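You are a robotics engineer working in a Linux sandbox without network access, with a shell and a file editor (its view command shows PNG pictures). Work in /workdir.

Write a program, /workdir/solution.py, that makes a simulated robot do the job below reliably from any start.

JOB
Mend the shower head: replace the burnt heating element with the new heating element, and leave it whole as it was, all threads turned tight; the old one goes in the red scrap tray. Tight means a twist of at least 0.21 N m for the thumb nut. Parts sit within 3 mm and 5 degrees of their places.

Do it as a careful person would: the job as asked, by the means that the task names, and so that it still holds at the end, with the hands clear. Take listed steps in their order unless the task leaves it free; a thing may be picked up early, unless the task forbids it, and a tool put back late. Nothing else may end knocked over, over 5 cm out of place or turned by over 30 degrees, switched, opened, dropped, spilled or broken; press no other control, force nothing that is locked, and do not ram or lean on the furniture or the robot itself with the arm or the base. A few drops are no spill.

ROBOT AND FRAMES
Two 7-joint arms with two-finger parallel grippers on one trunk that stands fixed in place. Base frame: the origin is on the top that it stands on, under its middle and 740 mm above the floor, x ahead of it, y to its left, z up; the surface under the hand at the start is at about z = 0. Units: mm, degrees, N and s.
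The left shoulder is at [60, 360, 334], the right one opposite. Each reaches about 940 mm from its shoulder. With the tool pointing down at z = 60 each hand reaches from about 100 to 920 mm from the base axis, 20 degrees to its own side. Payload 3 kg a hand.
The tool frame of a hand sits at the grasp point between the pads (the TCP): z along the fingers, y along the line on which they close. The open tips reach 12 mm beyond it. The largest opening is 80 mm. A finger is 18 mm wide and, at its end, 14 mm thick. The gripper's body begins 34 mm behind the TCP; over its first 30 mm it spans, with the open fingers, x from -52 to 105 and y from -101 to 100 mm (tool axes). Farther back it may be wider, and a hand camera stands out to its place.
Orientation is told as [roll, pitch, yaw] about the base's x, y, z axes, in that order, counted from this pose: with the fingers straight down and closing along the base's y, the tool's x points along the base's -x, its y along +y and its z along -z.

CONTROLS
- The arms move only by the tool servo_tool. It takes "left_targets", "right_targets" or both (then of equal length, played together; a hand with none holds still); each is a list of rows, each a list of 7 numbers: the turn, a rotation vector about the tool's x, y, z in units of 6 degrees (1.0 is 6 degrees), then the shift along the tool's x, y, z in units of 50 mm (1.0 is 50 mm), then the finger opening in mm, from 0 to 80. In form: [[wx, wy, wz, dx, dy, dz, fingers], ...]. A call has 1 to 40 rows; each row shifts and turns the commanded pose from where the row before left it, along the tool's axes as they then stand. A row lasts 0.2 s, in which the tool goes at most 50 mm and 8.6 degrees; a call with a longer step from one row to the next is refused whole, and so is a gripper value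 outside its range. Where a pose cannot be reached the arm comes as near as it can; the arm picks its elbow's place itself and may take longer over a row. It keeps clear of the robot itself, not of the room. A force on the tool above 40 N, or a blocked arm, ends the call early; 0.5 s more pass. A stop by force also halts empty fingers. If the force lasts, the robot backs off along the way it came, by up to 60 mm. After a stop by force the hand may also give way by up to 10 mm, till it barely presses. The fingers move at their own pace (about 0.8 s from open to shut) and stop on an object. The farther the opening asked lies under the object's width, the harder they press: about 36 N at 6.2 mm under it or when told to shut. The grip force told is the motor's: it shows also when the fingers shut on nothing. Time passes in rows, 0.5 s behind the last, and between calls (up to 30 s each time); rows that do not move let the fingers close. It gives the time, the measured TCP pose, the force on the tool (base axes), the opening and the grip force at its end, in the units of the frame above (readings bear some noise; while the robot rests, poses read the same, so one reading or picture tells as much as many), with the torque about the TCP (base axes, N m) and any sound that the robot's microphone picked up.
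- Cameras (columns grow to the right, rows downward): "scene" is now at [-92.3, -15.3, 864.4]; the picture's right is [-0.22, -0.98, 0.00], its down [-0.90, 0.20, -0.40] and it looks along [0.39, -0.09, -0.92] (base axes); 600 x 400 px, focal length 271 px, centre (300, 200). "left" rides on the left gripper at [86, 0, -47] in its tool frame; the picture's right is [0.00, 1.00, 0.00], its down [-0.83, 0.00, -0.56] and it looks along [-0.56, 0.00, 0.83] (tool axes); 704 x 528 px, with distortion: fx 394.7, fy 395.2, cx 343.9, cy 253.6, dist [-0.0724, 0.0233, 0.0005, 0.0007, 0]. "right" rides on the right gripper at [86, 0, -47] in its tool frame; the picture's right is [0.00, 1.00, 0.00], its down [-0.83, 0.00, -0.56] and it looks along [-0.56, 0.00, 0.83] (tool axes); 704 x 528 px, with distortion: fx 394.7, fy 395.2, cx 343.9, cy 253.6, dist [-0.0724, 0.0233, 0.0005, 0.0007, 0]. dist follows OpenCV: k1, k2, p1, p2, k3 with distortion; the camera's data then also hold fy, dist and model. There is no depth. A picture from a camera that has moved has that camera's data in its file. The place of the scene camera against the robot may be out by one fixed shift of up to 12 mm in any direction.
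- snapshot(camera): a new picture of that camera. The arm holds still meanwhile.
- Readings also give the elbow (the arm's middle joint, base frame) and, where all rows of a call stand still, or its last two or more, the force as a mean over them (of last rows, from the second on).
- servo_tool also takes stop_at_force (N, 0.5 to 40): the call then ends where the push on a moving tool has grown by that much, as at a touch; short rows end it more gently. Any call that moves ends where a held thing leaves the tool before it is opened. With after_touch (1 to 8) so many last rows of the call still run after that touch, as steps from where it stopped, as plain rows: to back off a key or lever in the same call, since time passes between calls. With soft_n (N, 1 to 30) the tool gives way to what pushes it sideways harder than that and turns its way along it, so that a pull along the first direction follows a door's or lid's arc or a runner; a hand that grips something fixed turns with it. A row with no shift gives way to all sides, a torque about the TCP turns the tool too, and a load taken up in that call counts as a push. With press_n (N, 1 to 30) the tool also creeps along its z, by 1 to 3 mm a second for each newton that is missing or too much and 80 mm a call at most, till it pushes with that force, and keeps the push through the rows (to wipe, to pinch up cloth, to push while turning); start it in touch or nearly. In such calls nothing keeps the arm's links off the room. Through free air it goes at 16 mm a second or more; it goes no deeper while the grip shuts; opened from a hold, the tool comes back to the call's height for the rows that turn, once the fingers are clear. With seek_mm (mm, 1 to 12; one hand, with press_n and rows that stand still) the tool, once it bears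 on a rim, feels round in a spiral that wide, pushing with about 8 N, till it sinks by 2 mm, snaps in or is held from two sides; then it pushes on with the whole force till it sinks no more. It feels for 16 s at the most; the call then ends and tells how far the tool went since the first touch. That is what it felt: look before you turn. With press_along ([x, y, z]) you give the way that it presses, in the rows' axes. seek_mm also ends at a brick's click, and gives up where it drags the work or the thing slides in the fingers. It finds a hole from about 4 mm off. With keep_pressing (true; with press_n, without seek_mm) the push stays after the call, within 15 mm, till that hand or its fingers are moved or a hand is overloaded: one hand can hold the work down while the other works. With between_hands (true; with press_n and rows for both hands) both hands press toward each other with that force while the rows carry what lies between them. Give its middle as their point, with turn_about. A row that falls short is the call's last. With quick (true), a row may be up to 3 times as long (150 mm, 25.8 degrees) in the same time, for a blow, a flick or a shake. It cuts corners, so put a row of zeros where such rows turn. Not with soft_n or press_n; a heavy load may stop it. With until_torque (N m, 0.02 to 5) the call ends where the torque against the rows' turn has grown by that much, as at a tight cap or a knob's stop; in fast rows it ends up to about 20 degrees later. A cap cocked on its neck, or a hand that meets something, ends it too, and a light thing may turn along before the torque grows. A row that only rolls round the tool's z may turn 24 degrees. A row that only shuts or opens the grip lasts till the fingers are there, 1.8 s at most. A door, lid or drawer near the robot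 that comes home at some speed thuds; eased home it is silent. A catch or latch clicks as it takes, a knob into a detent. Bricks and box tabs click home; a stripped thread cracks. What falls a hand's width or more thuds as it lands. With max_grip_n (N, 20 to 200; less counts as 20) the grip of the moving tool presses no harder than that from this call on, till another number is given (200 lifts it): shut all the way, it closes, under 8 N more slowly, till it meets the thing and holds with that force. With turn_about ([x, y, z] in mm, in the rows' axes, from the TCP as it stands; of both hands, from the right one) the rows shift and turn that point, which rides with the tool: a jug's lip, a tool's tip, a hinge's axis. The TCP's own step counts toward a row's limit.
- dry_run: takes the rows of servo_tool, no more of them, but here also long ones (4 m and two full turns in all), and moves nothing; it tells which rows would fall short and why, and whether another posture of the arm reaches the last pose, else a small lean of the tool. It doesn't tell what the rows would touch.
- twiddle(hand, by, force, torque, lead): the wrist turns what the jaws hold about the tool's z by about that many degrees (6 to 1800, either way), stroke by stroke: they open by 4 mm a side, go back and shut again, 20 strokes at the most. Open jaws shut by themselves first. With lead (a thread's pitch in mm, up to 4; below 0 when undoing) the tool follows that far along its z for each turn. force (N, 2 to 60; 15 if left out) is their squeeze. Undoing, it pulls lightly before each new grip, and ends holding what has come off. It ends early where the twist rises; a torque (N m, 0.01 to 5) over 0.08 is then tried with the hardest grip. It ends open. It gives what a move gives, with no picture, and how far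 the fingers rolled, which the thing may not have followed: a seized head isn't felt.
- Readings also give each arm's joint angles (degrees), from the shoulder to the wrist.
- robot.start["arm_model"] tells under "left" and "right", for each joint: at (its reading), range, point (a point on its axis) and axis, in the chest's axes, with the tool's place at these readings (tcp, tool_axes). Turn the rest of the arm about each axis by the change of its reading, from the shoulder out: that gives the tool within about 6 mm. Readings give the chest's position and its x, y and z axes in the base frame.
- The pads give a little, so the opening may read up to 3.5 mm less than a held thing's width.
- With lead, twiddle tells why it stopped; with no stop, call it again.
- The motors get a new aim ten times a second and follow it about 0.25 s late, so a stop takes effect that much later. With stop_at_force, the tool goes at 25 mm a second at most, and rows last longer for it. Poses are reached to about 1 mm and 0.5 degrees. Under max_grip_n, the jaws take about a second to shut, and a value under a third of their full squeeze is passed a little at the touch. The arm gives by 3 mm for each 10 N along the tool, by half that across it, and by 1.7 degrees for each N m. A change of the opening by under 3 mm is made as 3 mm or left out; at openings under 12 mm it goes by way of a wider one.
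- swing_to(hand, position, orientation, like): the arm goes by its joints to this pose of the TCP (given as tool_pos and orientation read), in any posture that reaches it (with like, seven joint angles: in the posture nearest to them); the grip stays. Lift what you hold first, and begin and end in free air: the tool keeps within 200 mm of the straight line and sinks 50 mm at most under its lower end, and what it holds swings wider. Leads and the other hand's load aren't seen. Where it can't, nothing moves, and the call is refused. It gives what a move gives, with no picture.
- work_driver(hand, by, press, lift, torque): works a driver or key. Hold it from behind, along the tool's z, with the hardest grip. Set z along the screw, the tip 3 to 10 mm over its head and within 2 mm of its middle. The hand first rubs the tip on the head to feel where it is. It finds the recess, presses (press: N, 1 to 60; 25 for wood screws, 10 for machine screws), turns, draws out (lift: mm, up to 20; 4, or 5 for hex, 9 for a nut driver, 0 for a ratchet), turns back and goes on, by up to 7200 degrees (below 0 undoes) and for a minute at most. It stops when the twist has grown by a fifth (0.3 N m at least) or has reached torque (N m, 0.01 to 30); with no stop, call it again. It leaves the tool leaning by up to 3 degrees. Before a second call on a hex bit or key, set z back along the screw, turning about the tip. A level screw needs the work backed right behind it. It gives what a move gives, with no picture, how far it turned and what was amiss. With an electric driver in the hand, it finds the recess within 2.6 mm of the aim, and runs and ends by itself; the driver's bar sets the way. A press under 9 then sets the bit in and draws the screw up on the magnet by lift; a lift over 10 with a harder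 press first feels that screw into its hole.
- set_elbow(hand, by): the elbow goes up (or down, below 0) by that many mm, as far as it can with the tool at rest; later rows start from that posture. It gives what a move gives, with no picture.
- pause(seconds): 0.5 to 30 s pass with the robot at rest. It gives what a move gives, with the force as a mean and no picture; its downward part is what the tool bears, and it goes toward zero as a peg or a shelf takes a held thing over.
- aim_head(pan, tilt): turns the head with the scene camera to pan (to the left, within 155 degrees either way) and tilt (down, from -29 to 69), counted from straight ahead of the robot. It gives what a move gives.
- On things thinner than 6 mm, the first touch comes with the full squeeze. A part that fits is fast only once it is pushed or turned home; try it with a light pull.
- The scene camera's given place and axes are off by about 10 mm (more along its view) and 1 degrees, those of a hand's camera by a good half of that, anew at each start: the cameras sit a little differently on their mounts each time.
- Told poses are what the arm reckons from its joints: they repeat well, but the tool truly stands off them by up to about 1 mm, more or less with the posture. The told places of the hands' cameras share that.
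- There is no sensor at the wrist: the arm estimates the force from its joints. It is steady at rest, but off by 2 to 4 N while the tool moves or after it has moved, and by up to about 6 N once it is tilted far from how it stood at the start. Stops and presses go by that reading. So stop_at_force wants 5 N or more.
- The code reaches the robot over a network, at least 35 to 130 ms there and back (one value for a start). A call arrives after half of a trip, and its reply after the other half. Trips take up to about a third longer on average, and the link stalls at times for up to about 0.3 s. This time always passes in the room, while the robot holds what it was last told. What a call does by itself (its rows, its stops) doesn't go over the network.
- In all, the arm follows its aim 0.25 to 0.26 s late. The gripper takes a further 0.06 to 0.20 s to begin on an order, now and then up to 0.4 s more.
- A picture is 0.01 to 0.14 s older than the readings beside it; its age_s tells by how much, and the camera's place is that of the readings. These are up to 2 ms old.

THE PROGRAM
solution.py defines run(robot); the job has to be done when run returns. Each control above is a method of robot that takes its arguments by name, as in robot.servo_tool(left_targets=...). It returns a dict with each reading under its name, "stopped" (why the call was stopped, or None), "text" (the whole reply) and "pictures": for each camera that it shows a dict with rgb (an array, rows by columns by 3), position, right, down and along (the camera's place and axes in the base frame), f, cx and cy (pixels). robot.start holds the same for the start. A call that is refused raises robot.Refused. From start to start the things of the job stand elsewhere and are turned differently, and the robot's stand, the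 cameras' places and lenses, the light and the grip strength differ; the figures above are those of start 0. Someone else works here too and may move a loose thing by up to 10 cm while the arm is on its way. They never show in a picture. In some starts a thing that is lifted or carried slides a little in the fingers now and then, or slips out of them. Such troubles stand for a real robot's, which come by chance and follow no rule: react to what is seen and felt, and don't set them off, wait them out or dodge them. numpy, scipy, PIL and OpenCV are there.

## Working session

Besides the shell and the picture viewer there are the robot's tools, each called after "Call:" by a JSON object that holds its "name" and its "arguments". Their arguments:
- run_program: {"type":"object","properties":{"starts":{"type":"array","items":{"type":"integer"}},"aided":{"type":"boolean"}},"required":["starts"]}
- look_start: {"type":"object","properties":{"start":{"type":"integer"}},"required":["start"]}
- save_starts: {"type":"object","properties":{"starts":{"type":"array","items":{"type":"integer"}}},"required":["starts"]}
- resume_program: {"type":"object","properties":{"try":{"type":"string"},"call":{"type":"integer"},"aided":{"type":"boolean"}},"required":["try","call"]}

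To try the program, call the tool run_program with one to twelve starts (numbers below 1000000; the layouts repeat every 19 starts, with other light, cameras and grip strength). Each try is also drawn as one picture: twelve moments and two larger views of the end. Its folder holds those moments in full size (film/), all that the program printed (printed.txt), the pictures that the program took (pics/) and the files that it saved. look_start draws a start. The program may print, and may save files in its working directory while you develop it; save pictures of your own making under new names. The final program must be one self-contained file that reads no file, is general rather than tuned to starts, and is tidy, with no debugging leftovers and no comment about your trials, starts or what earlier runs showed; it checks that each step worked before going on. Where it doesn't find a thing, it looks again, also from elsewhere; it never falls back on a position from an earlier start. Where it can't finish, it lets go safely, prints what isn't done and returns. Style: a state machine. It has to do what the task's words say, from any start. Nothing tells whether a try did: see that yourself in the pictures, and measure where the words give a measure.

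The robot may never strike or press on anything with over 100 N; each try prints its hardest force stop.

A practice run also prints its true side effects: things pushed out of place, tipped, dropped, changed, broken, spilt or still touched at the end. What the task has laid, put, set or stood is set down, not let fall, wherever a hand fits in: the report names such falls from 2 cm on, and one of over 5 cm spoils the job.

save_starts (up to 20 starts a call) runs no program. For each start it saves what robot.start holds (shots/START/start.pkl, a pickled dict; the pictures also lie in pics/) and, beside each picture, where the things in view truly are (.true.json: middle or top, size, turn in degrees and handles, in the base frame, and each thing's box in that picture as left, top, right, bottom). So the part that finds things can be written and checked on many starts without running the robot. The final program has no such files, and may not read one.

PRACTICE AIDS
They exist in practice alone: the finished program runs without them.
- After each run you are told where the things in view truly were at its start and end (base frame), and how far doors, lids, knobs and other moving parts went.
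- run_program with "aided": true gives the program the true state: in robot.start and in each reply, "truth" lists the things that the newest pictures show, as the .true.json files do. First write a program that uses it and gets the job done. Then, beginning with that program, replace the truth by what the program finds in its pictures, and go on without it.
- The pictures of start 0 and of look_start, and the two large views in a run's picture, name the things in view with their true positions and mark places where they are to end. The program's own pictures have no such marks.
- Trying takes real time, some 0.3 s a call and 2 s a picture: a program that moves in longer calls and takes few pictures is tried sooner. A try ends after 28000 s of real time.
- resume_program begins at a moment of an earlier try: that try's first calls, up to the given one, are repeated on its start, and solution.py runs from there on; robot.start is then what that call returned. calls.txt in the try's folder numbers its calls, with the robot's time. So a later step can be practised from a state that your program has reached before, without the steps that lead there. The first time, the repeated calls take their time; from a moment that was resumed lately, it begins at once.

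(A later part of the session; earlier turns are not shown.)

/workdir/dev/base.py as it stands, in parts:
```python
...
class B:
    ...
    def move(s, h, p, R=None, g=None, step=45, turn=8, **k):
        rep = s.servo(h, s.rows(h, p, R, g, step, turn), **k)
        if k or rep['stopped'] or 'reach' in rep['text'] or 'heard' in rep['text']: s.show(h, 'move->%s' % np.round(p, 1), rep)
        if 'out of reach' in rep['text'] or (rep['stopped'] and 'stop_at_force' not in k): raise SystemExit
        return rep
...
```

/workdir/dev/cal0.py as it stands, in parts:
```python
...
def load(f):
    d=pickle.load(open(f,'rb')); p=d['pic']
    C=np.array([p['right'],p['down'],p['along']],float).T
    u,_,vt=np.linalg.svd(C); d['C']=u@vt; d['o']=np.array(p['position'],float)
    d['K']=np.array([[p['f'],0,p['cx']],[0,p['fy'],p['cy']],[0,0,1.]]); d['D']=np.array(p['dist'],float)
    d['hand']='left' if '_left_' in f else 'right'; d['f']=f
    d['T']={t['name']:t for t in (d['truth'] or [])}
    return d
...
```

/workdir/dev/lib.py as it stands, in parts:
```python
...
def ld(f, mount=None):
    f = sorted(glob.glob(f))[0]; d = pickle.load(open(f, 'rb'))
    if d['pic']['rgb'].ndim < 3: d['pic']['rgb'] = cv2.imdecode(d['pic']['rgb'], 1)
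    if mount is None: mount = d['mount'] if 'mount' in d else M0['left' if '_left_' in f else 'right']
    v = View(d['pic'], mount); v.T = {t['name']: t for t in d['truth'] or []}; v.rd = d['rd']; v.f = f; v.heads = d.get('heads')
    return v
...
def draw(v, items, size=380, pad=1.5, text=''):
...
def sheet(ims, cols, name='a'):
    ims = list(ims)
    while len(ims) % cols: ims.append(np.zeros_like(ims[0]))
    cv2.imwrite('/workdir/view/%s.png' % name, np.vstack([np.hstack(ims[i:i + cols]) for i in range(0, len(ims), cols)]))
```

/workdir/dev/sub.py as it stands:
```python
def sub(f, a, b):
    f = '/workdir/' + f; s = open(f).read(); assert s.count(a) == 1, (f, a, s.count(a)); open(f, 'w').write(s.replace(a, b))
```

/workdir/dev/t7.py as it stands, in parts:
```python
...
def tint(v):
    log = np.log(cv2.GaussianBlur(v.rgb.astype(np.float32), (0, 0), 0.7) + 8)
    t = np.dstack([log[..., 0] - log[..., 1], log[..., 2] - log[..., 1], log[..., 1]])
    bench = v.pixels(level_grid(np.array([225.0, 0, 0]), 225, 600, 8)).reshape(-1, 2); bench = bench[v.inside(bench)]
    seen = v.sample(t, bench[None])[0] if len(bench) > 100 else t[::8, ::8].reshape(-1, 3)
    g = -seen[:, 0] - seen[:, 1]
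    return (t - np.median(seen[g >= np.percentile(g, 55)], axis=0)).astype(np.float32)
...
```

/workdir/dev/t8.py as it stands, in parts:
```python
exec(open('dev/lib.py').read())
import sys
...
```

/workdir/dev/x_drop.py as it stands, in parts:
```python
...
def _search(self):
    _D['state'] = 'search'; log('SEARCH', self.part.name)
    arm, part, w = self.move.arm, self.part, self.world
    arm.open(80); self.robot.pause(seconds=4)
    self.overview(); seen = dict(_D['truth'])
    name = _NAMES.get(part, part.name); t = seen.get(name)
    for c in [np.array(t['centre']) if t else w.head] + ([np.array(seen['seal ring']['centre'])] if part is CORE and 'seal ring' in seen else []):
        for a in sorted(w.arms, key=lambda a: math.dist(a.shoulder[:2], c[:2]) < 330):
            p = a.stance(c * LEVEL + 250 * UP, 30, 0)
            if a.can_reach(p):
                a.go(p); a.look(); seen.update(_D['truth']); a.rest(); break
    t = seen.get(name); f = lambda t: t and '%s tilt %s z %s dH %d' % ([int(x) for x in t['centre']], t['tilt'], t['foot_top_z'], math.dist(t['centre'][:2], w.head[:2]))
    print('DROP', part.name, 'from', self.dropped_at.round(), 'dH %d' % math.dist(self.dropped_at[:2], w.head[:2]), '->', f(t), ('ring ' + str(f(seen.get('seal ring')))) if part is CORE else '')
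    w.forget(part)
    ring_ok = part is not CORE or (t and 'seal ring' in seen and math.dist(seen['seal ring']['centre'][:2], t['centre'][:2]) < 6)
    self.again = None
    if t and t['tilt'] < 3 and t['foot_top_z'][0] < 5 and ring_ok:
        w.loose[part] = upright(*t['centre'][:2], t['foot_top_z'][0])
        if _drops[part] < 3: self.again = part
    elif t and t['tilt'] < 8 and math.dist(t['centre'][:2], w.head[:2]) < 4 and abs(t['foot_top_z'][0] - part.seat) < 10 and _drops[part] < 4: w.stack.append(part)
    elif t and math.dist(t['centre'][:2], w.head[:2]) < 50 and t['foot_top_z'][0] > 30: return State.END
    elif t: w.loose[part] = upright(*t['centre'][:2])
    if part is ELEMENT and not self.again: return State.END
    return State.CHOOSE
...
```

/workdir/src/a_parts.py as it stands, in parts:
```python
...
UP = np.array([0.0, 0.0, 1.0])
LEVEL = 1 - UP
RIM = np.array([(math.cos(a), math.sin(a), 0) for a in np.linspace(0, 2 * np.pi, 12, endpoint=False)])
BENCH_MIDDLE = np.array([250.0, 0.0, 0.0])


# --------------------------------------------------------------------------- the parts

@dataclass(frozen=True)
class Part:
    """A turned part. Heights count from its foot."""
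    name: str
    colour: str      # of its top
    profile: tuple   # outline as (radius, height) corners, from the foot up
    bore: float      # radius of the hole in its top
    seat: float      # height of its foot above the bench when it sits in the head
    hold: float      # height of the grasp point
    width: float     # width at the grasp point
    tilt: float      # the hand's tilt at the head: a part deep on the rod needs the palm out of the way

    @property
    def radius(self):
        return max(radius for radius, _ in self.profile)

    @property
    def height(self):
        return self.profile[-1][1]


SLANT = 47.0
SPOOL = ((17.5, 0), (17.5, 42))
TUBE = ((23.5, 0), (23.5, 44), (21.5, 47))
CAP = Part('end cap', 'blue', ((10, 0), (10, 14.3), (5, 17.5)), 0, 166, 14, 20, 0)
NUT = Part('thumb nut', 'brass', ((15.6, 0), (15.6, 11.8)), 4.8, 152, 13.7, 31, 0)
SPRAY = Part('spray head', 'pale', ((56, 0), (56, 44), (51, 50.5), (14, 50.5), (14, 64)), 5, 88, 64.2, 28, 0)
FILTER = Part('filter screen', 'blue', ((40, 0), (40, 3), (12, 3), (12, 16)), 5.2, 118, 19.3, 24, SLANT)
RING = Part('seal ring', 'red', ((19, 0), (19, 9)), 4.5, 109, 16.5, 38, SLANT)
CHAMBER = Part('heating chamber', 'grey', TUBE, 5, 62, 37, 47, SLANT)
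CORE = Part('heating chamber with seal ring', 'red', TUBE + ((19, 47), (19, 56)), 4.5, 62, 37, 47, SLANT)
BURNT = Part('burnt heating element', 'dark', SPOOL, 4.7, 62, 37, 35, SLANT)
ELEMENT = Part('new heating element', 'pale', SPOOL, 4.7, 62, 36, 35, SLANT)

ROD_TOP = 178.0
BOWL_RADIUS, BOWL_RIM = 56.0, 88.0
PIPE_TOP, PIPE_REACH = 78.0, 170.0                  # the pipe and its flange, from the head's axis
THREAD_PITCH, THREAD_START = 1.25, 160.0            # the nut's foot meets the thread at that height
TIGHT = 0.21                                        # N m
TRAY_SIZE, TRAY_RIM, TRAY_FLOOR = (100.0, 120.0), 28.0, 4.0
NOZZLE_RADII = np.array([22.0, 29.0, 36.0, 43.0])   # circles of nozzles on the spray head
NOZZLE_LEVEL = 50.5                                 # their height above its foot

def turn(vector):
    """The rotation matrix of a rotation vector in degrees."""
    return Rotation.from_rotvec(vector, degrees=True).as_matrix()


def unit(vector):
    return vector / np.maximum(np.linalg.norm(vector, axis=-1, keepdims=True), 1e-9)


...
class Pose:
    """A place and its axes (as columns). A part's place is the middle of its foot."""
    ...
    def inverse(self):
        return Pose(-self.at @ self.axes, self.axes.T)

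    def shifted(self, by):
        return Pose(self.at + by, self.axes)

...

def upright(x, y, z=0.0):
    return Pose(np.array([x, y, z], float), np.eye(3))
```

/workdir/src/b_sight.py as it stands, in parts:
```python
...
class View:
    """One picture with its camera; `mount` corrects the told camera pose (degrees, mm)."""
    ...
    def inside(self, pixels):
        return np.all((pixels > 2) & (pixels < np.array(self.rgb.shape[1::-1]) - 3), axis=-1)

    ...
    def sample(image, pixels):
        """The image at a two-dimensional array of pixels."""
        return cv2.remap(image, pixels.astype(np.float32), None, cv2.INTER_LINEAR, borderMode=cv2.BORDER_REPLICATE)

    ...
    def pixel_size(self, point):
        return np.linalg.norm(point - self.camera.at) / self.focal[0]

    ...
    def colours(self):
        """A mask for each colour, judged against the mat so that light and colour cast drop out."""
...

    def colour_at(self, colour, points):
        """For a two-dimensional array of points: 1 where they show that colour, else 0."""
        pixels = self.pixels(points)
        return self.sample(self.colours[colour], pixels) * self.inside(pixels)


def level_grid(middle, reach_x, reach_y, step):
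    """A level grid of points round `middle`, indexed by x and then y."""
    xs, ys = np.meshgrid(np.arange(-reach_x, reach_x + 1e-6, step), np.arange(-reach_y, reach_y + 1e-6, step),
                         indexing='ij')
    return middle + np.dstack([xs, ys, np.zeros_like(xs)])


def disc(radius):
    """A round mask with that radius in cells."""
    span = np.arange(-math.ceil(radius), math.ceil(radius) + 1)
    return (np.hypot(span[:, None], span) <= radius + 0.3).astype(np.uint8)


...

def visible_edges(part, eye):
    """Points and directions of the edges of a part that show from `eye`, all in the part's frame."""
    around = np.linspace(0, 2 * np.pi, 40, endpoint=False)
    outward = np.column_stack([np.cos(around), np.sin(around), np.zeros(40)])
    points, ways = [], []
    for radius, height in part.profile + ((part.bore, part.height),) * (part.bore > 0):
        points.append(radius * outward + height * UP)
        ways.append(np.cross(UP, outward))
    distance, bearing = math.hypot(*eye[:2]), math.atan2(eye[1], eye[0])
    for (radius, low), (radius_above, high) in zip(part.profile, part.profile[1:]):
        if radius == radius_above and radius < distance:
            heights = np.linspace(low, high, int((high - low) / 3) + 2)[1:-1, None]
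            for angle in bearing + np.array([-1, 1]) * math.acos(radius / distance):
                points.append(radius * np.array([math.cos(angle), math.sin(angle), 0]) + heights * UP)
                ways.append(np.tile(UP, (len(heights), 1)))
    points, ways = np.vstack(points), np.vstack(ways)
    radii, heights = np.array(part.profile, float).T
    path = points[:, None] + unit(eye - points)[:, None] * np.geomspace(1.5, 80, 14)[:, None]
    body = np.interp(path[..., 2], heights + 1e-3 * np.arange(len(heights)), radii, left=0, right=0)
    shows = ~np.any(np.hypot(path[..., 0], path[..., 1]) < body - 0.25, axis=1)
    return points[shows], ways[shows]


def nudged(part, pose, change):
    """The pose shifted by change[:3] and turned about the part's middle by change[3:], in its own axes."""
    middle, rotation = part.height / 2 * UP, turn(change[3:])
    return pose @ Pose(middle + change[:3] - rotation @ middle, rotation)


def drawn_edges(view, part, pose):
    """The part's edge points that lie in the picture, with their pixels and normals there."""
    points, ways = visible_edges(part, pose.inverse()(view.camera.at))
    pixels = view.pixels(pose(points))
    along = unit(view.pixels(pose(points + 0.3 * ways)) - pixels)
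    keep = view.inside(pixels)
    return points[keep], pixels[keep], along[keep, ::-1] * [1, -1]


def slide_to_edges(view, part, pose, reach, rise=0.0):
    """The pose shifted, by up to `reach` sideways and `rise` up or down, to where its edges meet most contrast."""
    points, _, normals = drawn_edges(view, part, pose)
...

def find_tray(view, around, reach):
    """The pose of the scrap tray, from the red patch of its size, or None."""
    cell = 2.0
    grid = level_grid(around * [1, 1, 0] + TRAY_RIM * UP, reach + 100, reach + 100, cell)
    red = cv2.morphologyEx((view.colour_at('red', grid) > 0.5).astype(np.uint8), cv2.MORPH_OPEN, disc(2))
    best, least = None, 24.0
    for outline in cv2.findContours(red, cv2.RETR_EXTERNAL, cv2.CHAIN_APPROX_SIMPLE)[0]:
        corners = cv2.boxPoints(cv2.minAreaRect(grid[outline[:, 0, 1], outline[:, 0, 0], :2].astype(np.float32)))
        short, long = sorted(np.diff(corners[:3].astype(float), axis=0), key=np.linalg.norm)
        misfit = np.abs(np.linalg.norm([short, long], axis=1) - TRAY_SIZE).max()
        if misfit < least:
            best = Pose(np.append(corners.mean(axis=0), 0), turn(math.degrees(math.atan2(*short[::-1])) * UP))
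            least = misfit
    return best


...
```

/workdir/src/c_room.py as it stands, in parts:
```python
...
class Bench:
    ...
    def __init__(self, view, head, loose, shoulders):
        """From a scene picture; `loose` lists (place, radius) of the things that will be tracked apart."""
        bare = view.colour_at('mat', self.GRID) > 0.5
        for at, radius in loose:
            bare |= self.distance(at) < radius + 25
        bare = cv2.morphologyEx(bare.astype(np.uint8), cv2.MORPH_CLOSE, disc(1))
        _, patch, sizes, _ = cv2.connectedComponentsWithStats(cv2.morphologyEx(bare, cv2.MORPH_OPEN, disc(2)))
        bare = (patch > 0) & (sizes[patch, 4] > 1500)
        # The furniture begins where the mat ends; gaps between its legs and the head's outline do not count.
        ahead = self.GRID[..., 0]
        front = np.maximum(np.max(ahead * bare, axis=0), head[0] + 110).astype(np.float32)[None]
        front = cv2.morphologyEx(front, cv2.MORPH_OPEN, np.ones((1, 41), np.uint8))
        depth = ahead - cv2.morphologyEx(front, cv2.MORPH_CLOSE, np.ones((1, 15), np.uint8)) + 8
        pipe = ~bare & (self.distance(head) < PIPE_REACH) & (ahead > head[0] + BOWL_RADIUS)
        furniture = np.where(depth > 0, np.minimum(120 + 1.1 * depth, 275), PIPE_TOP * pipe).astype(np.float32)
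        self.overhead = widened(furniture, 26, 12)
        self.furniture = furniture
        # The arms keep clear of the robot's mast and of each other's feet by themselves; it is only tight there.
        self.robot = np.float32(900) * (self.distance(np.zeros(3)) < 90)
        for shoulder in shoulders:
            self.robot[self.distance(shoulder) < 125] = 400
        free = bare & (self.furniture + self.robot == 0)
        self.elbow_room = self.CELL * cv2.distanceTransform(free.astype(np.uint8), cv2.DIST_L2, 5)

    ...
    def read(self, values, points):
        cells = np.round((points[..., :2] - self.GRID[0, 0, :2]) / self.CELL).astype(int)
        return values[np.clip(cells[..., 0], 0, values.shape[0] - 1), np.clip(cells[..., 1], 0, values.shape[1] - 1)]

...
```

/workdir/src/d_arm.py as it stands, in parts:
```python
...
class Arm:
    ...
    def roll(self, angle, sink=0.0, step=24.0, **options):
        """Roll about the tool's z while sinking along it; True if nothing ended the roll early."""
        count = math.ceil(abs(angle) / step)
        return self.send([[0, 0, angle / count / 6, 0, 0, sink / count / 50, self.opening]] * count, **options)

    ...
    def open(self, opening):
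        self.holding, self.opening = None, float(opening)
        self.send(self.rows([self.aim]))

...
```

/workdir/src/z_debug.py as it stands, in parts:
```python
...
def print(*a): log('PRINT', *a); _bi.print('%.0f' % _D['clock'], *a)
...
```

```bash
cd /workdir; cp -r src src_v1; python - <<'E'
exec(open('dev/sub.py').read())
s=open('src/a_parts.py').read()
a=s.index('@dataclass(frozen=True)'); b=s.index('ROD_TOP = ')
s=s[:a]+'''@dataclass(frozen=True)
class Part:
    """A turned part. Heights count from its foot."""
    name: str
    colours: tuple
    profile: tuple   # outline as (radius, height) corners, from the hole in its foot to the hole in its top
    leans: tuple     # the angles to the vertical at which it can come to rest
    seat: float      # height of its foot above the bench when it sits in the head
    hold: float      # height of the grasp point
    width: float     # width at the grasp point
    tilt: float      # the hand's tilt at the head: a part deep on the rod needs the palm out of the way

    @property
    def radius(self):
        return max(radius for radius, _ in self.profile)

    @property
    def height(self):
        return self.profile[-1][1]

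    @property
    def middle(self):
        return self.height / 2 * UP

    @cached_property
    def corners(self):
        """Points on the circles that the profile's corners draw."""
        return np.vstack([radius * circle(40) + height * UP for radius, height in self.profile])

    def bottom(self, pose):
        """The height of its lowest point at that pose."""
        return pose(self.corners)[:, 2].min()

    def resting(self, at, lean=0.0, heading=0.0):
        """Its pose with the middle above `at` and resting at that level, the top leaning toward `heading`."""
        axes = turn(heading * UP) @ turn([0, lean, 0])
        pose = Pose(at - axes @ self.middle, axes)
        return pose.shifted((at[2] - self.bottom(pose)) * UP)


SLANT = 47.0
SPOOL = ((4.7, 0), (17.5, 0), (17.5, 42), (4.7, 42))
CAP = Part('end cap', ('blue',), ((4.2, 0), (10, 0), (10, 14.3), (5, 17.5)), (0, 90, 141, 180), 166, 14, 20, 0)
NUT = Part('thumb nut', ('brass',), ((4.8, 0), (15.6, 0), (15.6, 11.8), (4.8, 11.8)), (0, 90), 152, 13.7, 31, 0)
SPRAY = Part('spray head', ('pale',), ((53, 0), (56, 0), (56, 44), (51, 50.5), (14, 50.5), (14, 64), (5, 64)),
             (0, 90, 180), 88, 64.2, 28, 0)
FILTER = Part('filter screen', ('blue',), ((5.2, 0), (40, 0), (40, 3), (12, 3), (12, 16), (5.2, 16)),
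              (0, 180), 118, 19.3, 24, SLANT)
RING = Part('seal ring', ('red',), ((4.5, 0), (19, 0), (19, 9), (4.5, 9)), (0, 90), 109, 16.5, 38, SLANT)
CHAMBER = Part('heating chamber', ('grey',), ((20.5, 0), (23.5, 0), (23.5, 44), (21.5, 47), (5, 47)),
               (0, 90, 180), 62, 37, 47, SLANT)
BURNT = Part('burnt heating element', ('dark',), SPOOL, (0, 90), 62, 37, 35, SLANT)
ELEMENT = Part('new heating element', ('pale', 'copper'), SPOOL, (0, 90), 62, 36, 35, SLANT)

'''+s[b:]
s=s.replace('''RIM = np.array([(math.cos(a), math.sin(a), 0) for a in np.linspace(0, 2 * np.pi, 12, endpoint=False)])
''','')
# geometry first
g=s.index('def turn(vector)'); geo=s[g:]; s=s[:g].rstrip()+'\n'
geo=geo.replace('def unit(','''def circle(count):
    """That many level unit vectors, evenly spread."""
    angles = np.linspace(0, 2 * np.pi, count, endpoint=False)
    return np.column_stack([np.cos(angles), np.sin(angles), np.zeros(count)])


def unit(''')
geo=geo.replace('''def upright(''','''def upright(''')
s=s.replace('# --------------------------------------------------------------------------- the parts','# --------------------------------------------------------------------------- geometry\n\n'+geo.rstrip()+'\n\n\n# --------------------------------------------------------------------------- the parts')
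open('src/a_parts.py','w').write(s)
import re
for f in ('b_sight','c_room','e_plan'):
    t=open('src/%s.py'%f).read(); t=re.sub(r'\bRIM\b','circle(12)',t); open('src/%s.py'%f,'w').write(t)
E
python - <<'E'
import pickle,glob,cv2,numpy as np
exec(open('/workdir/src_v1/a_parts.py').read()); exec(open('/workdir/src_v1/b_sight.py').read())
import os; os.chdir('/workdir')
ims=[]
for f in sorted(glob.glob('runs/031_start*/my*let_go_heating-ch*.pkl'))[:24:2]+sorted(glob.glob('runs/032_start12/my025*'))+sorted(glob.glob('runs/032_start1/my021*')):
    d=pickle.load(open(f,'rb')); d['pic']['rgb']=cv2.imdecode(d['pic']['rgb'],1); v=View(d['pic'],d['mount'])
    if len(ims)>=12: break
    c=v.colours; m=np.zeros_like(v.rgb)
    for k,col in dict(mat=(0,70,0),grey=(128,128,128),dark=(60,40,60),pale=(255,255,255),blue=(255,0,0),red=(0,0,255),brass=(0,200,255)).items(): m[c[k]>0]=col
    if len(ims)<8 or '032' in f: ims+= [cv2.resize(v.rgb[::-1,::-1,::-1],None,fx=.5,fy=.5,interpolation=cv2.INTER_AREA),cv2.resize(m[::-1,::-1],None,fx=.5,fy=.5,interpolation=cv2.INTER_AREA)]
cv2.imwrite('view/a.png',np.vstack([np.hstack(ims[i:i+4]) for i in range(0,len(ims),4)]))
E
```

```text
(no output)
```

View /workdir/view/a.png

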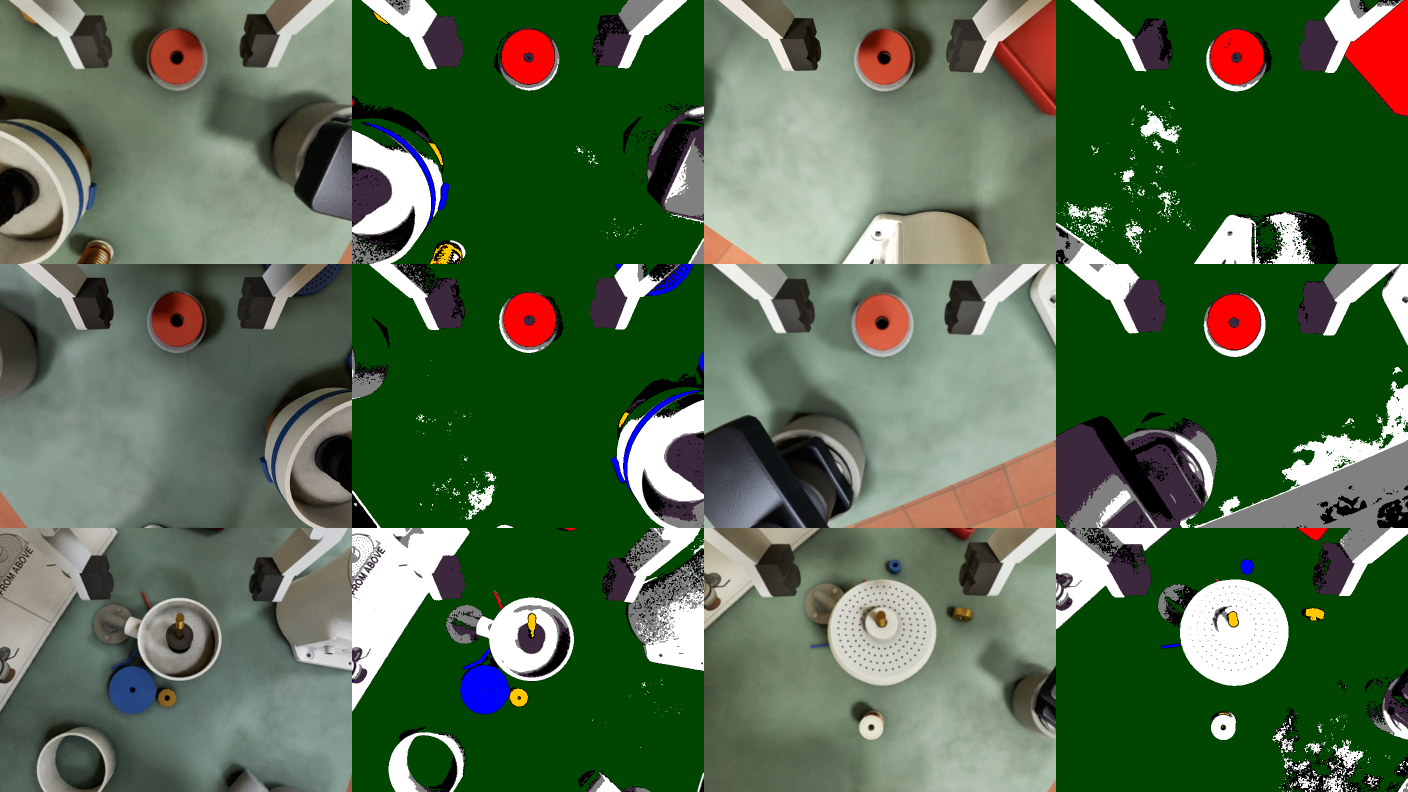

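```bash
cd /workdir; python - <<'E'
exec(open('dev/sub.py').read())
sub('src/a_parts.py',"('pale', 'copper')","('pale', 'brass')")
sub('src/a_parts.py',"'heating chamber', ('grey',)","'heating chamber', ('pale', 'grey')")
f='src/b_sight.py'
sub(f,'''    def colour_at(self, colour, points):
        """For a two-dimensional array of points: 1 where they show that colour, else 0."""
        pixels = self.pixels(points)
        return self.sample(self.colours[colour], pixels) * self.inside(pixels)
''','''    def shows(self, colours, points):
        """For a two-dimensional array of points: 1 where they show one of these colours, else 0."""
        pixels = self.pixels(points)
        return np.max([self.sample(self.colours[colour], pixels) for colour in colours], axis=0) * self.inside(pixels)
''')
s=open(f).read()
a=s.index('def visible_edges'); b=s.index('def find_tray')
s=s[:a]+'''def visible_edges(part, eye):
    """Points and directions of the edges of a part that show from `eye`, all in the part's frame."""
    points, ways = [part.corners], [unit(np.cross(UP, part.corners))]
    distance, bearing = math.hypot(*eye[:2]), math.atan2(eye[1], eye[0])
    for (radius, low), (radius_above, high) in zip(part.profile, part.profile[1:]):
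        if radius == radius_above and radius < distance:
            heights = np.linspace(low, high, int((high - low) / 3) + 2)[1:-1, None]
            for angle in bearing + np.array([-1, 1]) * math.acos(radius / distance):
                points.append(radius * np.array([math.cos(angle), math.sin(angle), 0]) + heights * UP)
                ways.append(np.tile(UP, (len(heights), 1)))
    points, ways = np.vstack(points), np.vstack(ways)
    radii, heights = np.array(part.profile, float).T
    path = points[:, None] + unit(eye - points)[:, None] * np.geomspace(1.5, 80, 14)[:, None]
    body = np.interp(path[..., 2], heights + 1e-3 * np.arange(len(heights)), radii, left=0, right=0)
    shows = ~np.any(np.hypot(path[..., 0], path[..., 1]) < body - 0.25, axis=1)
    return points[shows], ways[shows]


def nudged(part, pose, change):
    """The pose shifted by change[:3] and turned about the part's middle by change[3:]."""
    axes = turn(change[3:]) @ pose.axes
    return Pose(pose(part.middle) + change[:3] - axes @ part.middle, axes)


def drawn_edges(view, part, pose):
    """The part's edge points that lie in the picture, with their pixels and normals there."""
    points, ways = visible_edges(part, pose.inverse()(view.camera.at))
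    pixels = view.pixels(pose(points))
    along = unit(view.pixels(pose(points + 0.3 * ways)) - pixels)
    keep = view.inside(pixels)
    return points[keep], pixels[keep], along[keep, ::-1] * [1, -1]


def slide_to_edges(view, part, pose, reach):
    """The pose shifted sideways, by up to `reach`, to where its edges meet most contrast."""
    points, _, normals = drawn_edges(view, part, pose)
    if len(points) < 20:
        return pose
    pixel = view.pixel_size(pose.at)
    step = max(0.7, 1.5 * pixel, reach / 12)
    shifts = level_grid(np.zeros(3), step * (reach // step), step * (reach // step), step).reshape(-1, 3)
    contrast = view.contrast(view.pixels(pose(points) + shifts[:, None]), 0.8 * step / pixel * normals)
    return pose.shifted(shifts[np.argmax(np.mean(contrast / (contrast + 8), axis=1))])


def fit_edges(view, part, pose, spread):
    """Fit the pose to the picture's edges, as far as `spread` (mm, degrees) lets each of its six
    coordinates move. Returns the pose and the share of the part's edges that were found."""
    spread = np.maximum(np.asarray(spread, float), 1e-3)
    change, share = np.zeros(6), 0.0
    for window in np.round(np.geomspace(max(4, 1.5 / view.pixel_size(pose.at)), 2, 6)):
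        points, pixels, normals = drawn_edges(view, part, nudged(part, pose, change))
        if len(points) < 20:
            return pose, 0.0
        offsets = np.arange(-window, window + 0.1, 0.25)
        contrast = view.contrast(pixels[:, None] + offsets[:, None] * normals[:, None], normals[:, None])
        best = contrast.argmax(axis=1)
        miss = offsets[best]
        found = (contrast.max(axis=1) > 3) & (np.abs(miss) < window)
        share = np.mean(found & (np.abs(miss) < 1.3))
        slopes = np.column_stack([
            np.sum((view.pixels(nudged(part, pose, change + 0.1 * way)(points)) - pixels) * normals, axis=1) / 0.1
            for way in np.eye(6)])
        step = np.zeros(6)
        for _ in range(4):
            weight = 0.1 * found / (1 + ((miss - slopes @ step) / (window / 3)) ** 2) ** 2
            step = np.linalg.solve(slopes.T @ (weight[:, None] * slopes) + np.diag(spread ** -2),
                                   slopes.T @ (weight * miss) - change / spread ** 2)
        change += step
    return nudged(part, pose, change), share


def colour_match(view, part, pose, shifts=np.zeros((1, 3))):
    """For each shift of the pose: the share of the part's colours within its outline, and just outside it."""
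    corners, middle = pose(part.corners), pose(part.middle)
    outline = corners[np.argmax(view.pixels(corners) @ circle(24)[:, :2].T, axis=0)]
    spokes = np.vstack([outline, (outline + np.roll(outline, 1, axis=0)) / 2]) - middle
    return [view.shows(part.colours, middle + shifts[:, None] + np.vstack([s * spokes for s in scales])).mean(axis=1)
            for scales in ((0.5, 0.7, 0.88), (1.12, 1.3))]


def colour_spots(view, part, around, reach):
    """Points at the level of `around` where a patch of the part's colour and size shows, the best first."""
    cell, radius = 2.0, part.radius
    grid = level_grid(around, reach + radius + 10, reach + radius + 10, cell)
    shows = view.shows(part.colours, grid)
    inner, outer = (cv2.filter2D(shows, -1, disc(r / cell).astype(np.float32)) for r in (radius, radius + 9))
    area, ring_area = disc(radius / cell).sum(), disc((radius + 9) / cell).sum() - disc(radius / cell).sum()
    score = inner / area - (outer - inner) / ring_area
    peaks = (score >= cv2.dilate(score, disc(radius / cell))) & (score > 0.2)
    spots = []
    for spot in grid[peaks][np.argsort(-score[peaks])]:
        if np.linalg.norm(spot - around) <= reach and all(np.linalg.norm(spot - s) > radius for s in spots):
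            spots.append(spot)
    return spots


@dataclass
class Sighting:
    pose: Pose
    score: float
    share: float = 0
    within: float = 0
    outside: float = 0


def sighting(view, part, guess, reach, spread):
    """The part fitted to the picture near a guess, scored by its edges and its colour."""
    pose, share = fit_edges(view, part, slide_to_edges(view, part, guess, reach), spread)
    within, outside = colour_match(view, part, pose)
    return Sighting(pose, share + 0.5 * (within[0] - outside[0]), share, within[0], outside[0])


def sightings_at(view, part, spot):
    """The part resting at the level of `spot` and near it: one sighting for each of its leans."""
    shifts = level_grid(np.zeros(3), part.radius, part.radius, part.radius / 6).reshape(-1, 3)
    for lean in part.leans:
        guesses = []
        for heading in range(0, 360 if lean % 180 else 1, 15):
            pose = part.resting(spot, lean, heading)
            match = np.subtract(*colour_match(view, part, pose, shifts))
            guesses.append((match.max(), pose.shifted(shifts[match.argmax()])))
        guesses.sort(key=lambda guess: -guess[0])
        yield max((sighting(view, part, pose, 5, (3, 3, 0, 0, 0, 15)) for _, pose in guesses[:6]), key=lambda s: s.score)


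def find_head(view):
    """Where the axis of the whole shower head meets the bench, from its blue cap on the pale spray head; or None."""
    best, most = None, 0.3
    for spot in colour_spots(view, CAP, BENCH_MIDDLE + (CAP.seat + CAP.height - 4) * UP, 450)[:4]:
        spray = slide_to_edges(view, SPRAY, upright(*spot[:2], SPRAY.seat), 12)
        spray, share = fit_edges(view, SPRAY, spray, (3, 3, 0, 0, 0, 0))
        share *= view.shows(SPRAY.colours, spray(NOZZLE_RADII[1:, None, None] * circle(12) + NOZZLE_LEVEL * UP)).mean()
        if share > most:
            best, most = spray.at * LEVEL, share
    return best


'''+s[b:]
s=s.replace("view.colour_at('red', grid)","view.shows(['red'], grid)")
open(f,'w').write(s)
sub('src/c_room.py',"view.colour_at('mat', self.GRID)","view.shows(['mat'], self.GRID)")
E
cat > dev/t9.py <<'E'
exec(open('dev/lib.py').read())
import sys,time
P={p.name.replace(' ','-'):p for p in (CAP,NUT,SPRAY,FILTER,RING,CHAMBER,BURNT,ELEMENT)}; P['heating-chamber-with-seal-ring']=CHAMBER
N={ELEMENT:'heating element'}
parts=[p for p in (CAP,NUT,SPRAY,FILTER,RING,CHAMBER,BURNT,ELEMENT) if any(k in p.name for k in sys.argv[2].split(','))]
ims=[]; seen=set()
for f in sorted(glob.glob(sys.argv[1])):
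    if '_scene_' in f: continue
    v=None
    for part in parts:
        v=v or ld(f); t=v.T.get(N.get(part,part.name))
        if not t: continue
        c=np.array(t['centre']); H=v.heads[0]
        if math.dist(c[:2],H[:2])<8 or (t['foot_top_z'][0]>5 and not 130<t['foot_top_z'][0]<140): continue
        if not v.inside(v.pixels(c+part.radius*circle(8))).all(): continue
        key=(f.split('/')[1],part.name,tuple(c//4))
        if key in seen and len(sys.argv)<4: continue
        seen.add(key)
        level=138.5 if c[2]>100 else 4 if part is BURNT else 0
        t0=time.time(); S=[]
        for spot in colour_spots(v,part,c*LEVEL+(level+part.height/2)*UP,60)[:2]:
            S+=list(sightings_at(v,part,spot*LEVEL+level*UP))
        if not S: print(f[5:30],part.name,'NO SPOT',c); continue
        b=max(S,key=lambda s:s.score); ok=abs(b.pose.lean-t['tilt'])<15 or (len(part.leans)==2 and abs(b.pose.lean+t['tilt']-180)<15)
        err=math.dist(b.pose(part.middle)[:2],c[:2])
        print(f[5:22],part.name[-6:],'d%d'%math.dist(v.camera.at,c),'true',t['tilt'],'err %.1f'%err,'' if ok and err<3 else 'WRONG',' '.join('%d:%.2f(%.2f %.2f)'%(round(s.pose.lean),s.score,s.share,s.within-s.outside) for s in S[:len(part.leans)]),'%.1fs'%(time.time()-t0))
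        ims.append(draw(v,[(part,b.pose)],size=200,pad=1.8,text='%s %d/%d %.2f'%(f[9:22],t['tilt'],round(b.pose.lean),b.score)))
sheet(ims[:42],7)
E
python dev/t9.py 'runs/032_*/my*.pkl' cap
```

```text
Traceback (most recent call last):
  File "/workdir/dev/t9.py", line 14, in <module>
    if math.dist(c[:2],H[:2])<8 or (t['foot_top_z'][0]>5 and not 130<t['foot_top_z'][0]<140): continue
                       ~^^^^
TypeError: 'NoneType' object is not subscriptable
```

View /workdir/view/a.png

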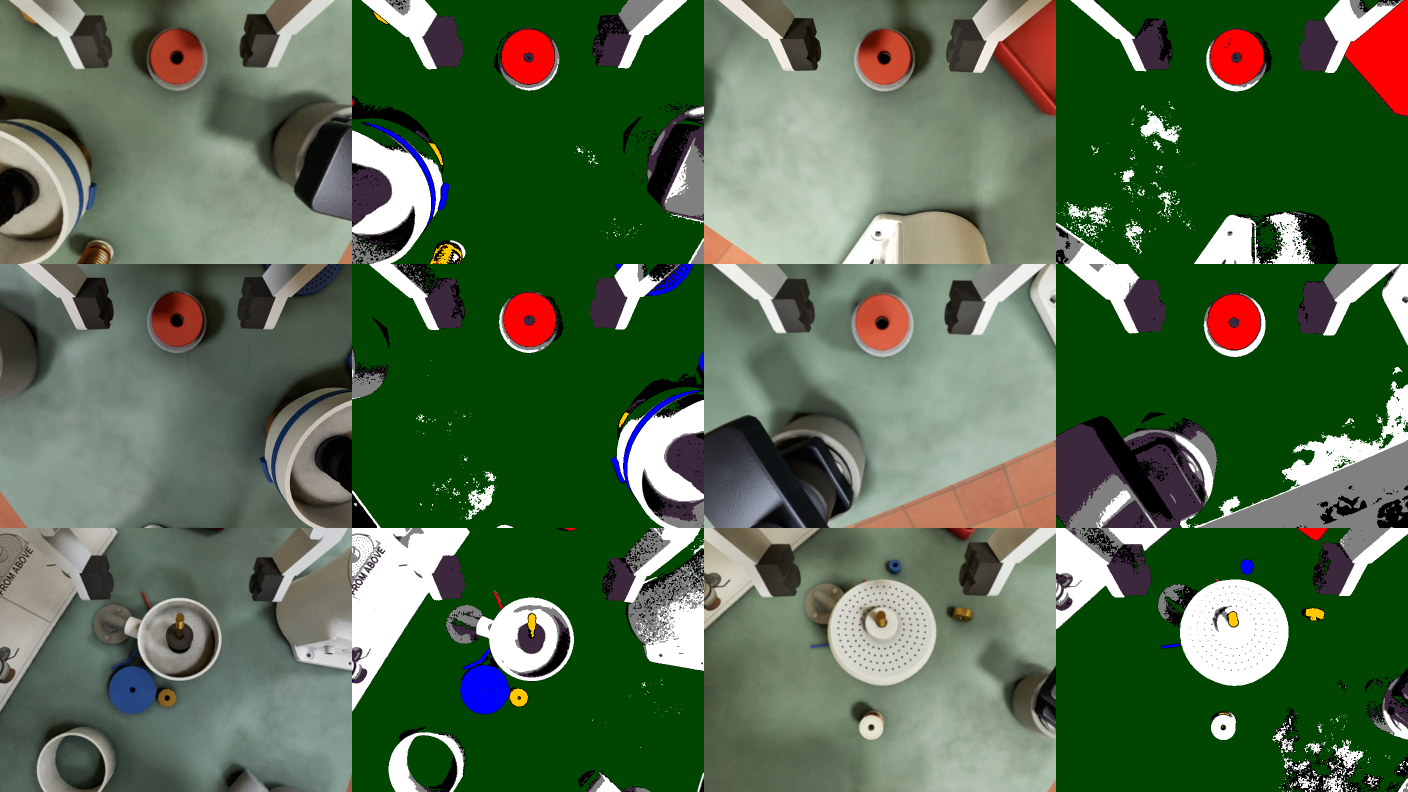

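```bash
cd /workdir; sed -i "s/if '_scene_' in f: continue/if '_scene_' in f or 'calib' in f: continue/" dev/t9.py; python dev/t9.py 'runs/032_*/my*.pkl' cap
```

```text
032_start0/my013_ nd cap d194 true 0 err 1.2  0:0.99(0.56 0.86) 90:0.96(0.60 0.73) 141:0.90(0.52 0.75) 180:0.98(0.55 0.87) 0.3s
032_start1/my015_ nd cap d326 true 180 err 0.7  0:1.24(0.75 0.99) 90:1.02(0.63 0.78) 141:1.02(0.71 0.62) 180:1.47(0.98 0.97) 0.3s
032_start12/my013 nd cap d342 true 141 err 1.3  0:1.01(0.60 0.82) 90:1.15(0.71 0.89) 141:1.30(0.84 0.92) 180:0.89(0.57 0.63) 0.7s
032_start12/my022 nd cap d346 true 86 err 42.2 WRONG 0:0.40(0.26 0.30) 90:0.80(0.59 0.41) 141:0.39(0.20 0.38) 180:0.43(0.28 0.29) 0.6s
032_start13/my013 nd cap d323 true 141 err 0.8  0:0.94(0.59 0.71) 90:1.18(0.70 0.95) 141:1.50(1.00 1.00) 180:0.97(0.62 0.69) 0.3s
032_start14/my016 nd cap d326 true 180 err 0.8  0:1.31(0.82 0.98) 90:1.08(0.65 0.86) 141:1.07(0.75 0.64) 180:1.44(0.94 0.99) 0.3s
032_start2/my013_ nd cap d333 true 0 err 1.1  0:1.10(0.60 0.99) 90:1.02(0.63 0.79) 141:0.97(0.58 0.78) 180:1.07(0.58 0.98) 0.3s
032_start2/my016_ nd cap d425 true 86 err 1.1  0:0.82(0.42 0.80) 90:1.15(0.71 0.87) 141:1.09(0.62 0.95) 180:0.87(0.48 0.78) 0.4s
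032_start3/my013_ nd cap d323 true 180 err 0.6  0:1.28(0.80 0.97) 90:1.08(0.65 0.86) 141:0.97(0.70 0.55) 180:1.42(0.93 0.99) 0.4s
032_start5/my016_ nd cap d200 true 0 err 0.4  0:1.02(0.59 0.86) 90:0.97(0.59 0.76) 141:0.87(0.50 0.74) 180:0.83(0.41 0.85) 0.4s
032_start8/my016_ nd cap d324 true 0 err 1.3 WRONG 0:1.09(0.59 1.00) 90:1.03(0.61 0.84) 141:0.95(0.54 0.83) 180:1.09(0.59 0.99) 0.4s
032_start9/my013_ nd cap d198 true 0 err 1.6 WRONG 0:0.99(0.55 0.88) 90:0.99(0.62 0.75) 141:0.90(0.54 0.74) 180:0.96(0.51 0.89) 0.4s
```

View /workdir/view/a.png

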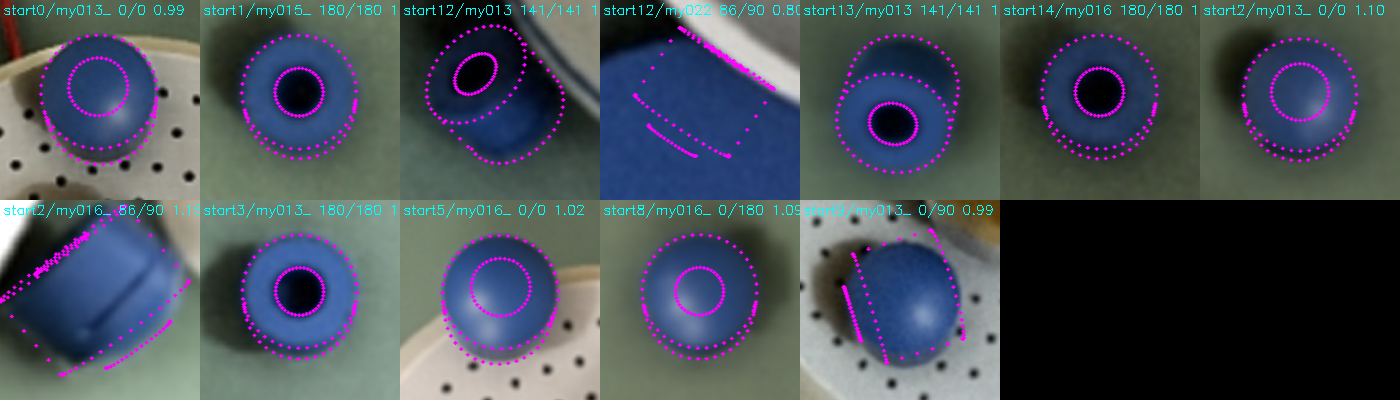

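```bash
cd /workdir; python dev/t9.py 'runs/032_*/my*.pkl' nut; cp view/a.png view/b.png;  python dev/t9.py 'runs/03[12]_start1*/my*.pkl' spray,filter,ring,element | cut -c1-150; python - <<'E'
import cv2,numpy as np
cv2.imwrite('/workdir/view/a.png',np.vstack([cv2.imread('/workdir/view/b.png'),cv2.imread('/workdir/view/a.png')[:800]]))
E
```

```text
032_start1/my018_ mb nut d322 true 90 err 6.4 WRONG 0:0.60(0.36 0.48) 90:0.84(0.52 0.64) 0.2s
032_start12/my016 mb nut d346 true 0 err 0.8  0:1.38(0.89 1.00) 90:0.99(0.64 0.68) 0.2s
032_start13/my016 mb nut d452 true 90 err 0.9  0:0.84(0.52 0.63) 90:1.13(0.81 0.64) 0.2s
032_start14/my019 mb nut d187 true 90 err 2.2  0:0.53(0.37 0.32) 90:0.78(0.48 0.61) 0.2s
032_start16/my018 mb nut d319 true 90 err 1.4  0:0.63(0.46 0.35) 90:0.76(0.46 0.59) 0.2s
032_start2/my016_ mb nut d328 true 90 err 1.1  0:0.57(0.38 0.38) 90:0.98(0.60 0.76) 0.2s
032_start3/my016_ mb nut d334 true 0 err 1.6  0:1.32(0.83 0.99) 90:0.88(0.53 0.70) 0.2s
032_start3/my019_ mb nut d333 true 0 err 2.5  0:1.36(0.86 1.00) 90:0.87(0.54 0.67) 0.2s
032_start8/my022_ mb nut d182 true 0 err 0.8  0:1.12(0.65 0.94) 90:0.68(0.32 0.72) 0.2s
031_start1/my013_ lement d323 true 0 err 0.7  0:0.99(0.72 0.54) 90:0.71(0.45 0.51) 0.2s
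031_start1/my018_ y head d163 true 0 err 0.5  0:0.98(0.50 0.96) 90:0.55(0.20 0.71) 180:0.67(0.26 0.82) 0.2s
031_start1/my020_ screen d170 true 0 err 1.2  0:1.05(0.56 0.97) 180:0.80(0.34 0.92) 0.1s
031_start1/my027_ lement d185 true 0 err 0.9  0:1.45(0.95 1.00) 90:0.78(0.54 0.47) 0.2s
031_start10/my011 lement d377 true 0 err 1.2  0:1.02(0.77 0.51) 90:0.78(0.58 0.40) 0.4s
031_start10/my016 y head d174 true 0 err 0.9  0:0.95(0.54 0.82) 90:0.50(0.23 0.53) 180:0.62(0.32 0.60) 0.3s
031_start10/my018 screen d184 true 0 err 1.3  0:1.29(0.79 1.00) 180:0.86(0.36 1.00) 0.1s
031_start10/my025 lement d184 true 0 err 1.0  0:1.43(0.93 1.00) 90:0.79(0.48 0.61) 0.2s
031_start12/my016 y head d191 true 0 err 0.8  0:1.02(0.53 0.98) 90:0.64(0.27 0.76) 180:0.67(0.25 0.83) 0.3s
031_start12/my018 screen d197 true 0 err 0.2  0:1.28(0.78 0.99) 180:0.92(0.45 0.94) 0.1s
031_start12/my022 lement d188 true 0 err 0.9  0:1.47(0.97 1.00) 90:0.96(0.68 0.57) 0.2s
031_start12/my023 lement d190 true 0 err 0.9  0:1.45(0.98 0.95) 90:0.60(0.30 0.60) 0.2s
031_start13/my011 lement d490 true 0 err 0.3  0:0.63(0.41 0.44) 90:0.90(0.59 0.61) 0.4s
031_start13/my016 y head d174 true 0 err 1.5  0:1.01(0.53 0.96) 90:0.61(0.25 0.73) 180:0.68(0.28 0.80) 0.3s
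031_start13/my018 screen d178 true 0 err 1.1  0:1.18(0.68 1.00) 180:0.86(0.37 0.98) 0.1s
031_start13/my022 lement d182 true 0 err 1.0  0:1.47(0.97 1.00) 90:0.66(0.40 0.53) 0.2s
032_start1/my013_ lement d322 true 0 err 1.0  0:1.01(0.74 0.55) 90:0.71(0.46 0.50) 0.2s
032_start12/my022 screen d344 true 180 err 1.4  0:0.78(0.31 0.93) 180:1.11(0.63 0.97) 0.1s
032_start13/my011 lement d490 true 0 err 1.4  0:0.61(0.40 0.41) 90:1.01(0.70 0.62) 0.4s
032_start14/my011 lement d312 true 0 err 1.2  0:1.21(0.87 0.69) 90:0.80(0.51 0.58) 0.2s
032_start16/my011 lement d383 true 0 err 5.8 WRONG 0:0.68(0.43 0.51) 90:0.64(0.44 0.39) 0.4s
032_start16/my021 y head d380 true 180 err 15.9 WRONG 0:0.48(0.18 0.60) 90:0.58(0.26 0.63) 180:0.61(0.29 0.64) 0.3s
```

View /workdir/view/a.png

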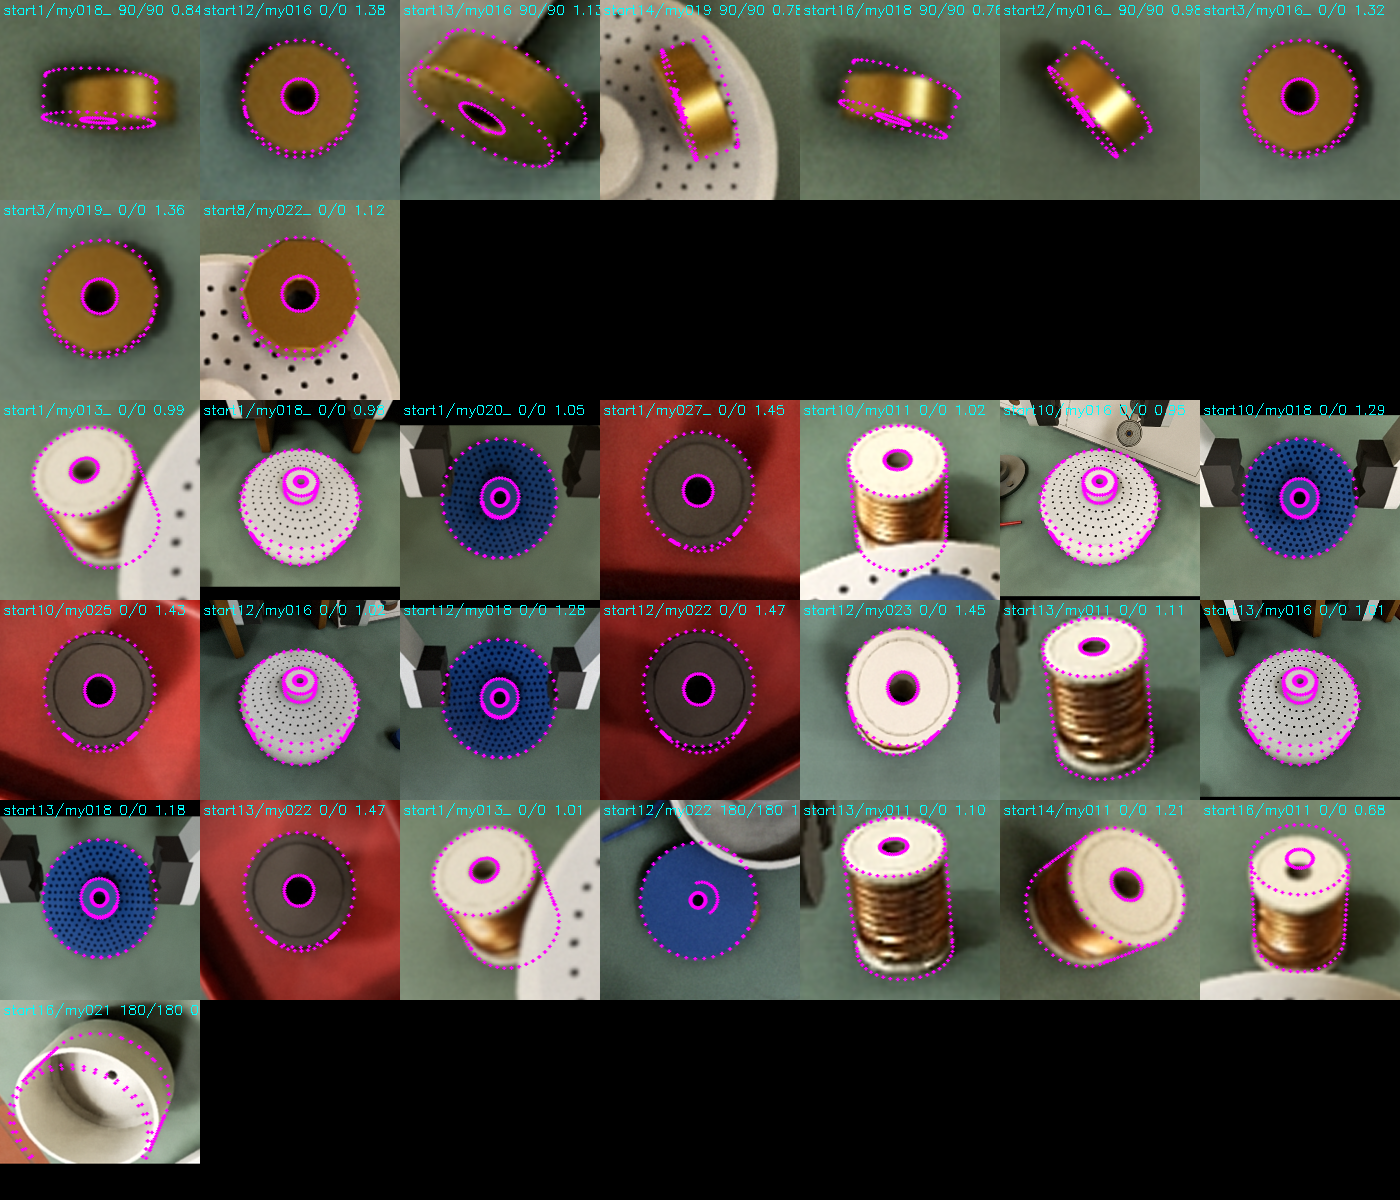

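```bash
cd /workdir; cat > dev/t10.py <<'E'
exec(open('dev/lib.py').read())
ims=[]
for f,name in [('runs/032_start1/my018*','thumb nut'),('runs/032_start13/my016*','thumb nut'),('runs/032_start16/my018*','thumb nut'),('runs/032_start14/my019*','thumb nut'),('runs/032_start13/my011*','heating element'),('runs/032_start16/my011*','heating element'),('runs/032_start14/my011*','heating element')]:
    v=ld(f); c=np.array(v.T[name]['centre']); p=v.pixels(c).astype(int); r=int(32/v.pixel_size(c))
    log=np.log(cv2.GaussianBlur(v.rgb.astype(np.float32),(0,0),.7)+8); tint=np.dstack([log[...,0]-log[...,1],log[...,2]-log[...,1],log[...,1]])
    tint-=np.median(tint[v.colours['mat']>0],axis=0); red,blue,light=np.moveaxis(tint,-1,0)
    cut=lambda a: cv2.resize(np.ascontiguousarray(a[max(0,p[1]-r):p[1]+r,max(0,p[0]-r):p[0]+r]),(200,200),interpolation=cv2.INTER_NEAREST)
    g=lambda m: np.dstack([m*255]*3).astype(np.uint8)
    ims.append(np.vstack([cut(v.rgb[...,::-1]),cut(g(v.colours['brass'])),cut(g((red-blue>0.45)&(blue<-0.15))),cut(g((red-blue>0.6)&(blue<-0.25)))]))
cv2.imwrite('view/a.png',np.hstack(ims))
E
python dev/t10.py
```

```text
(no output)
```

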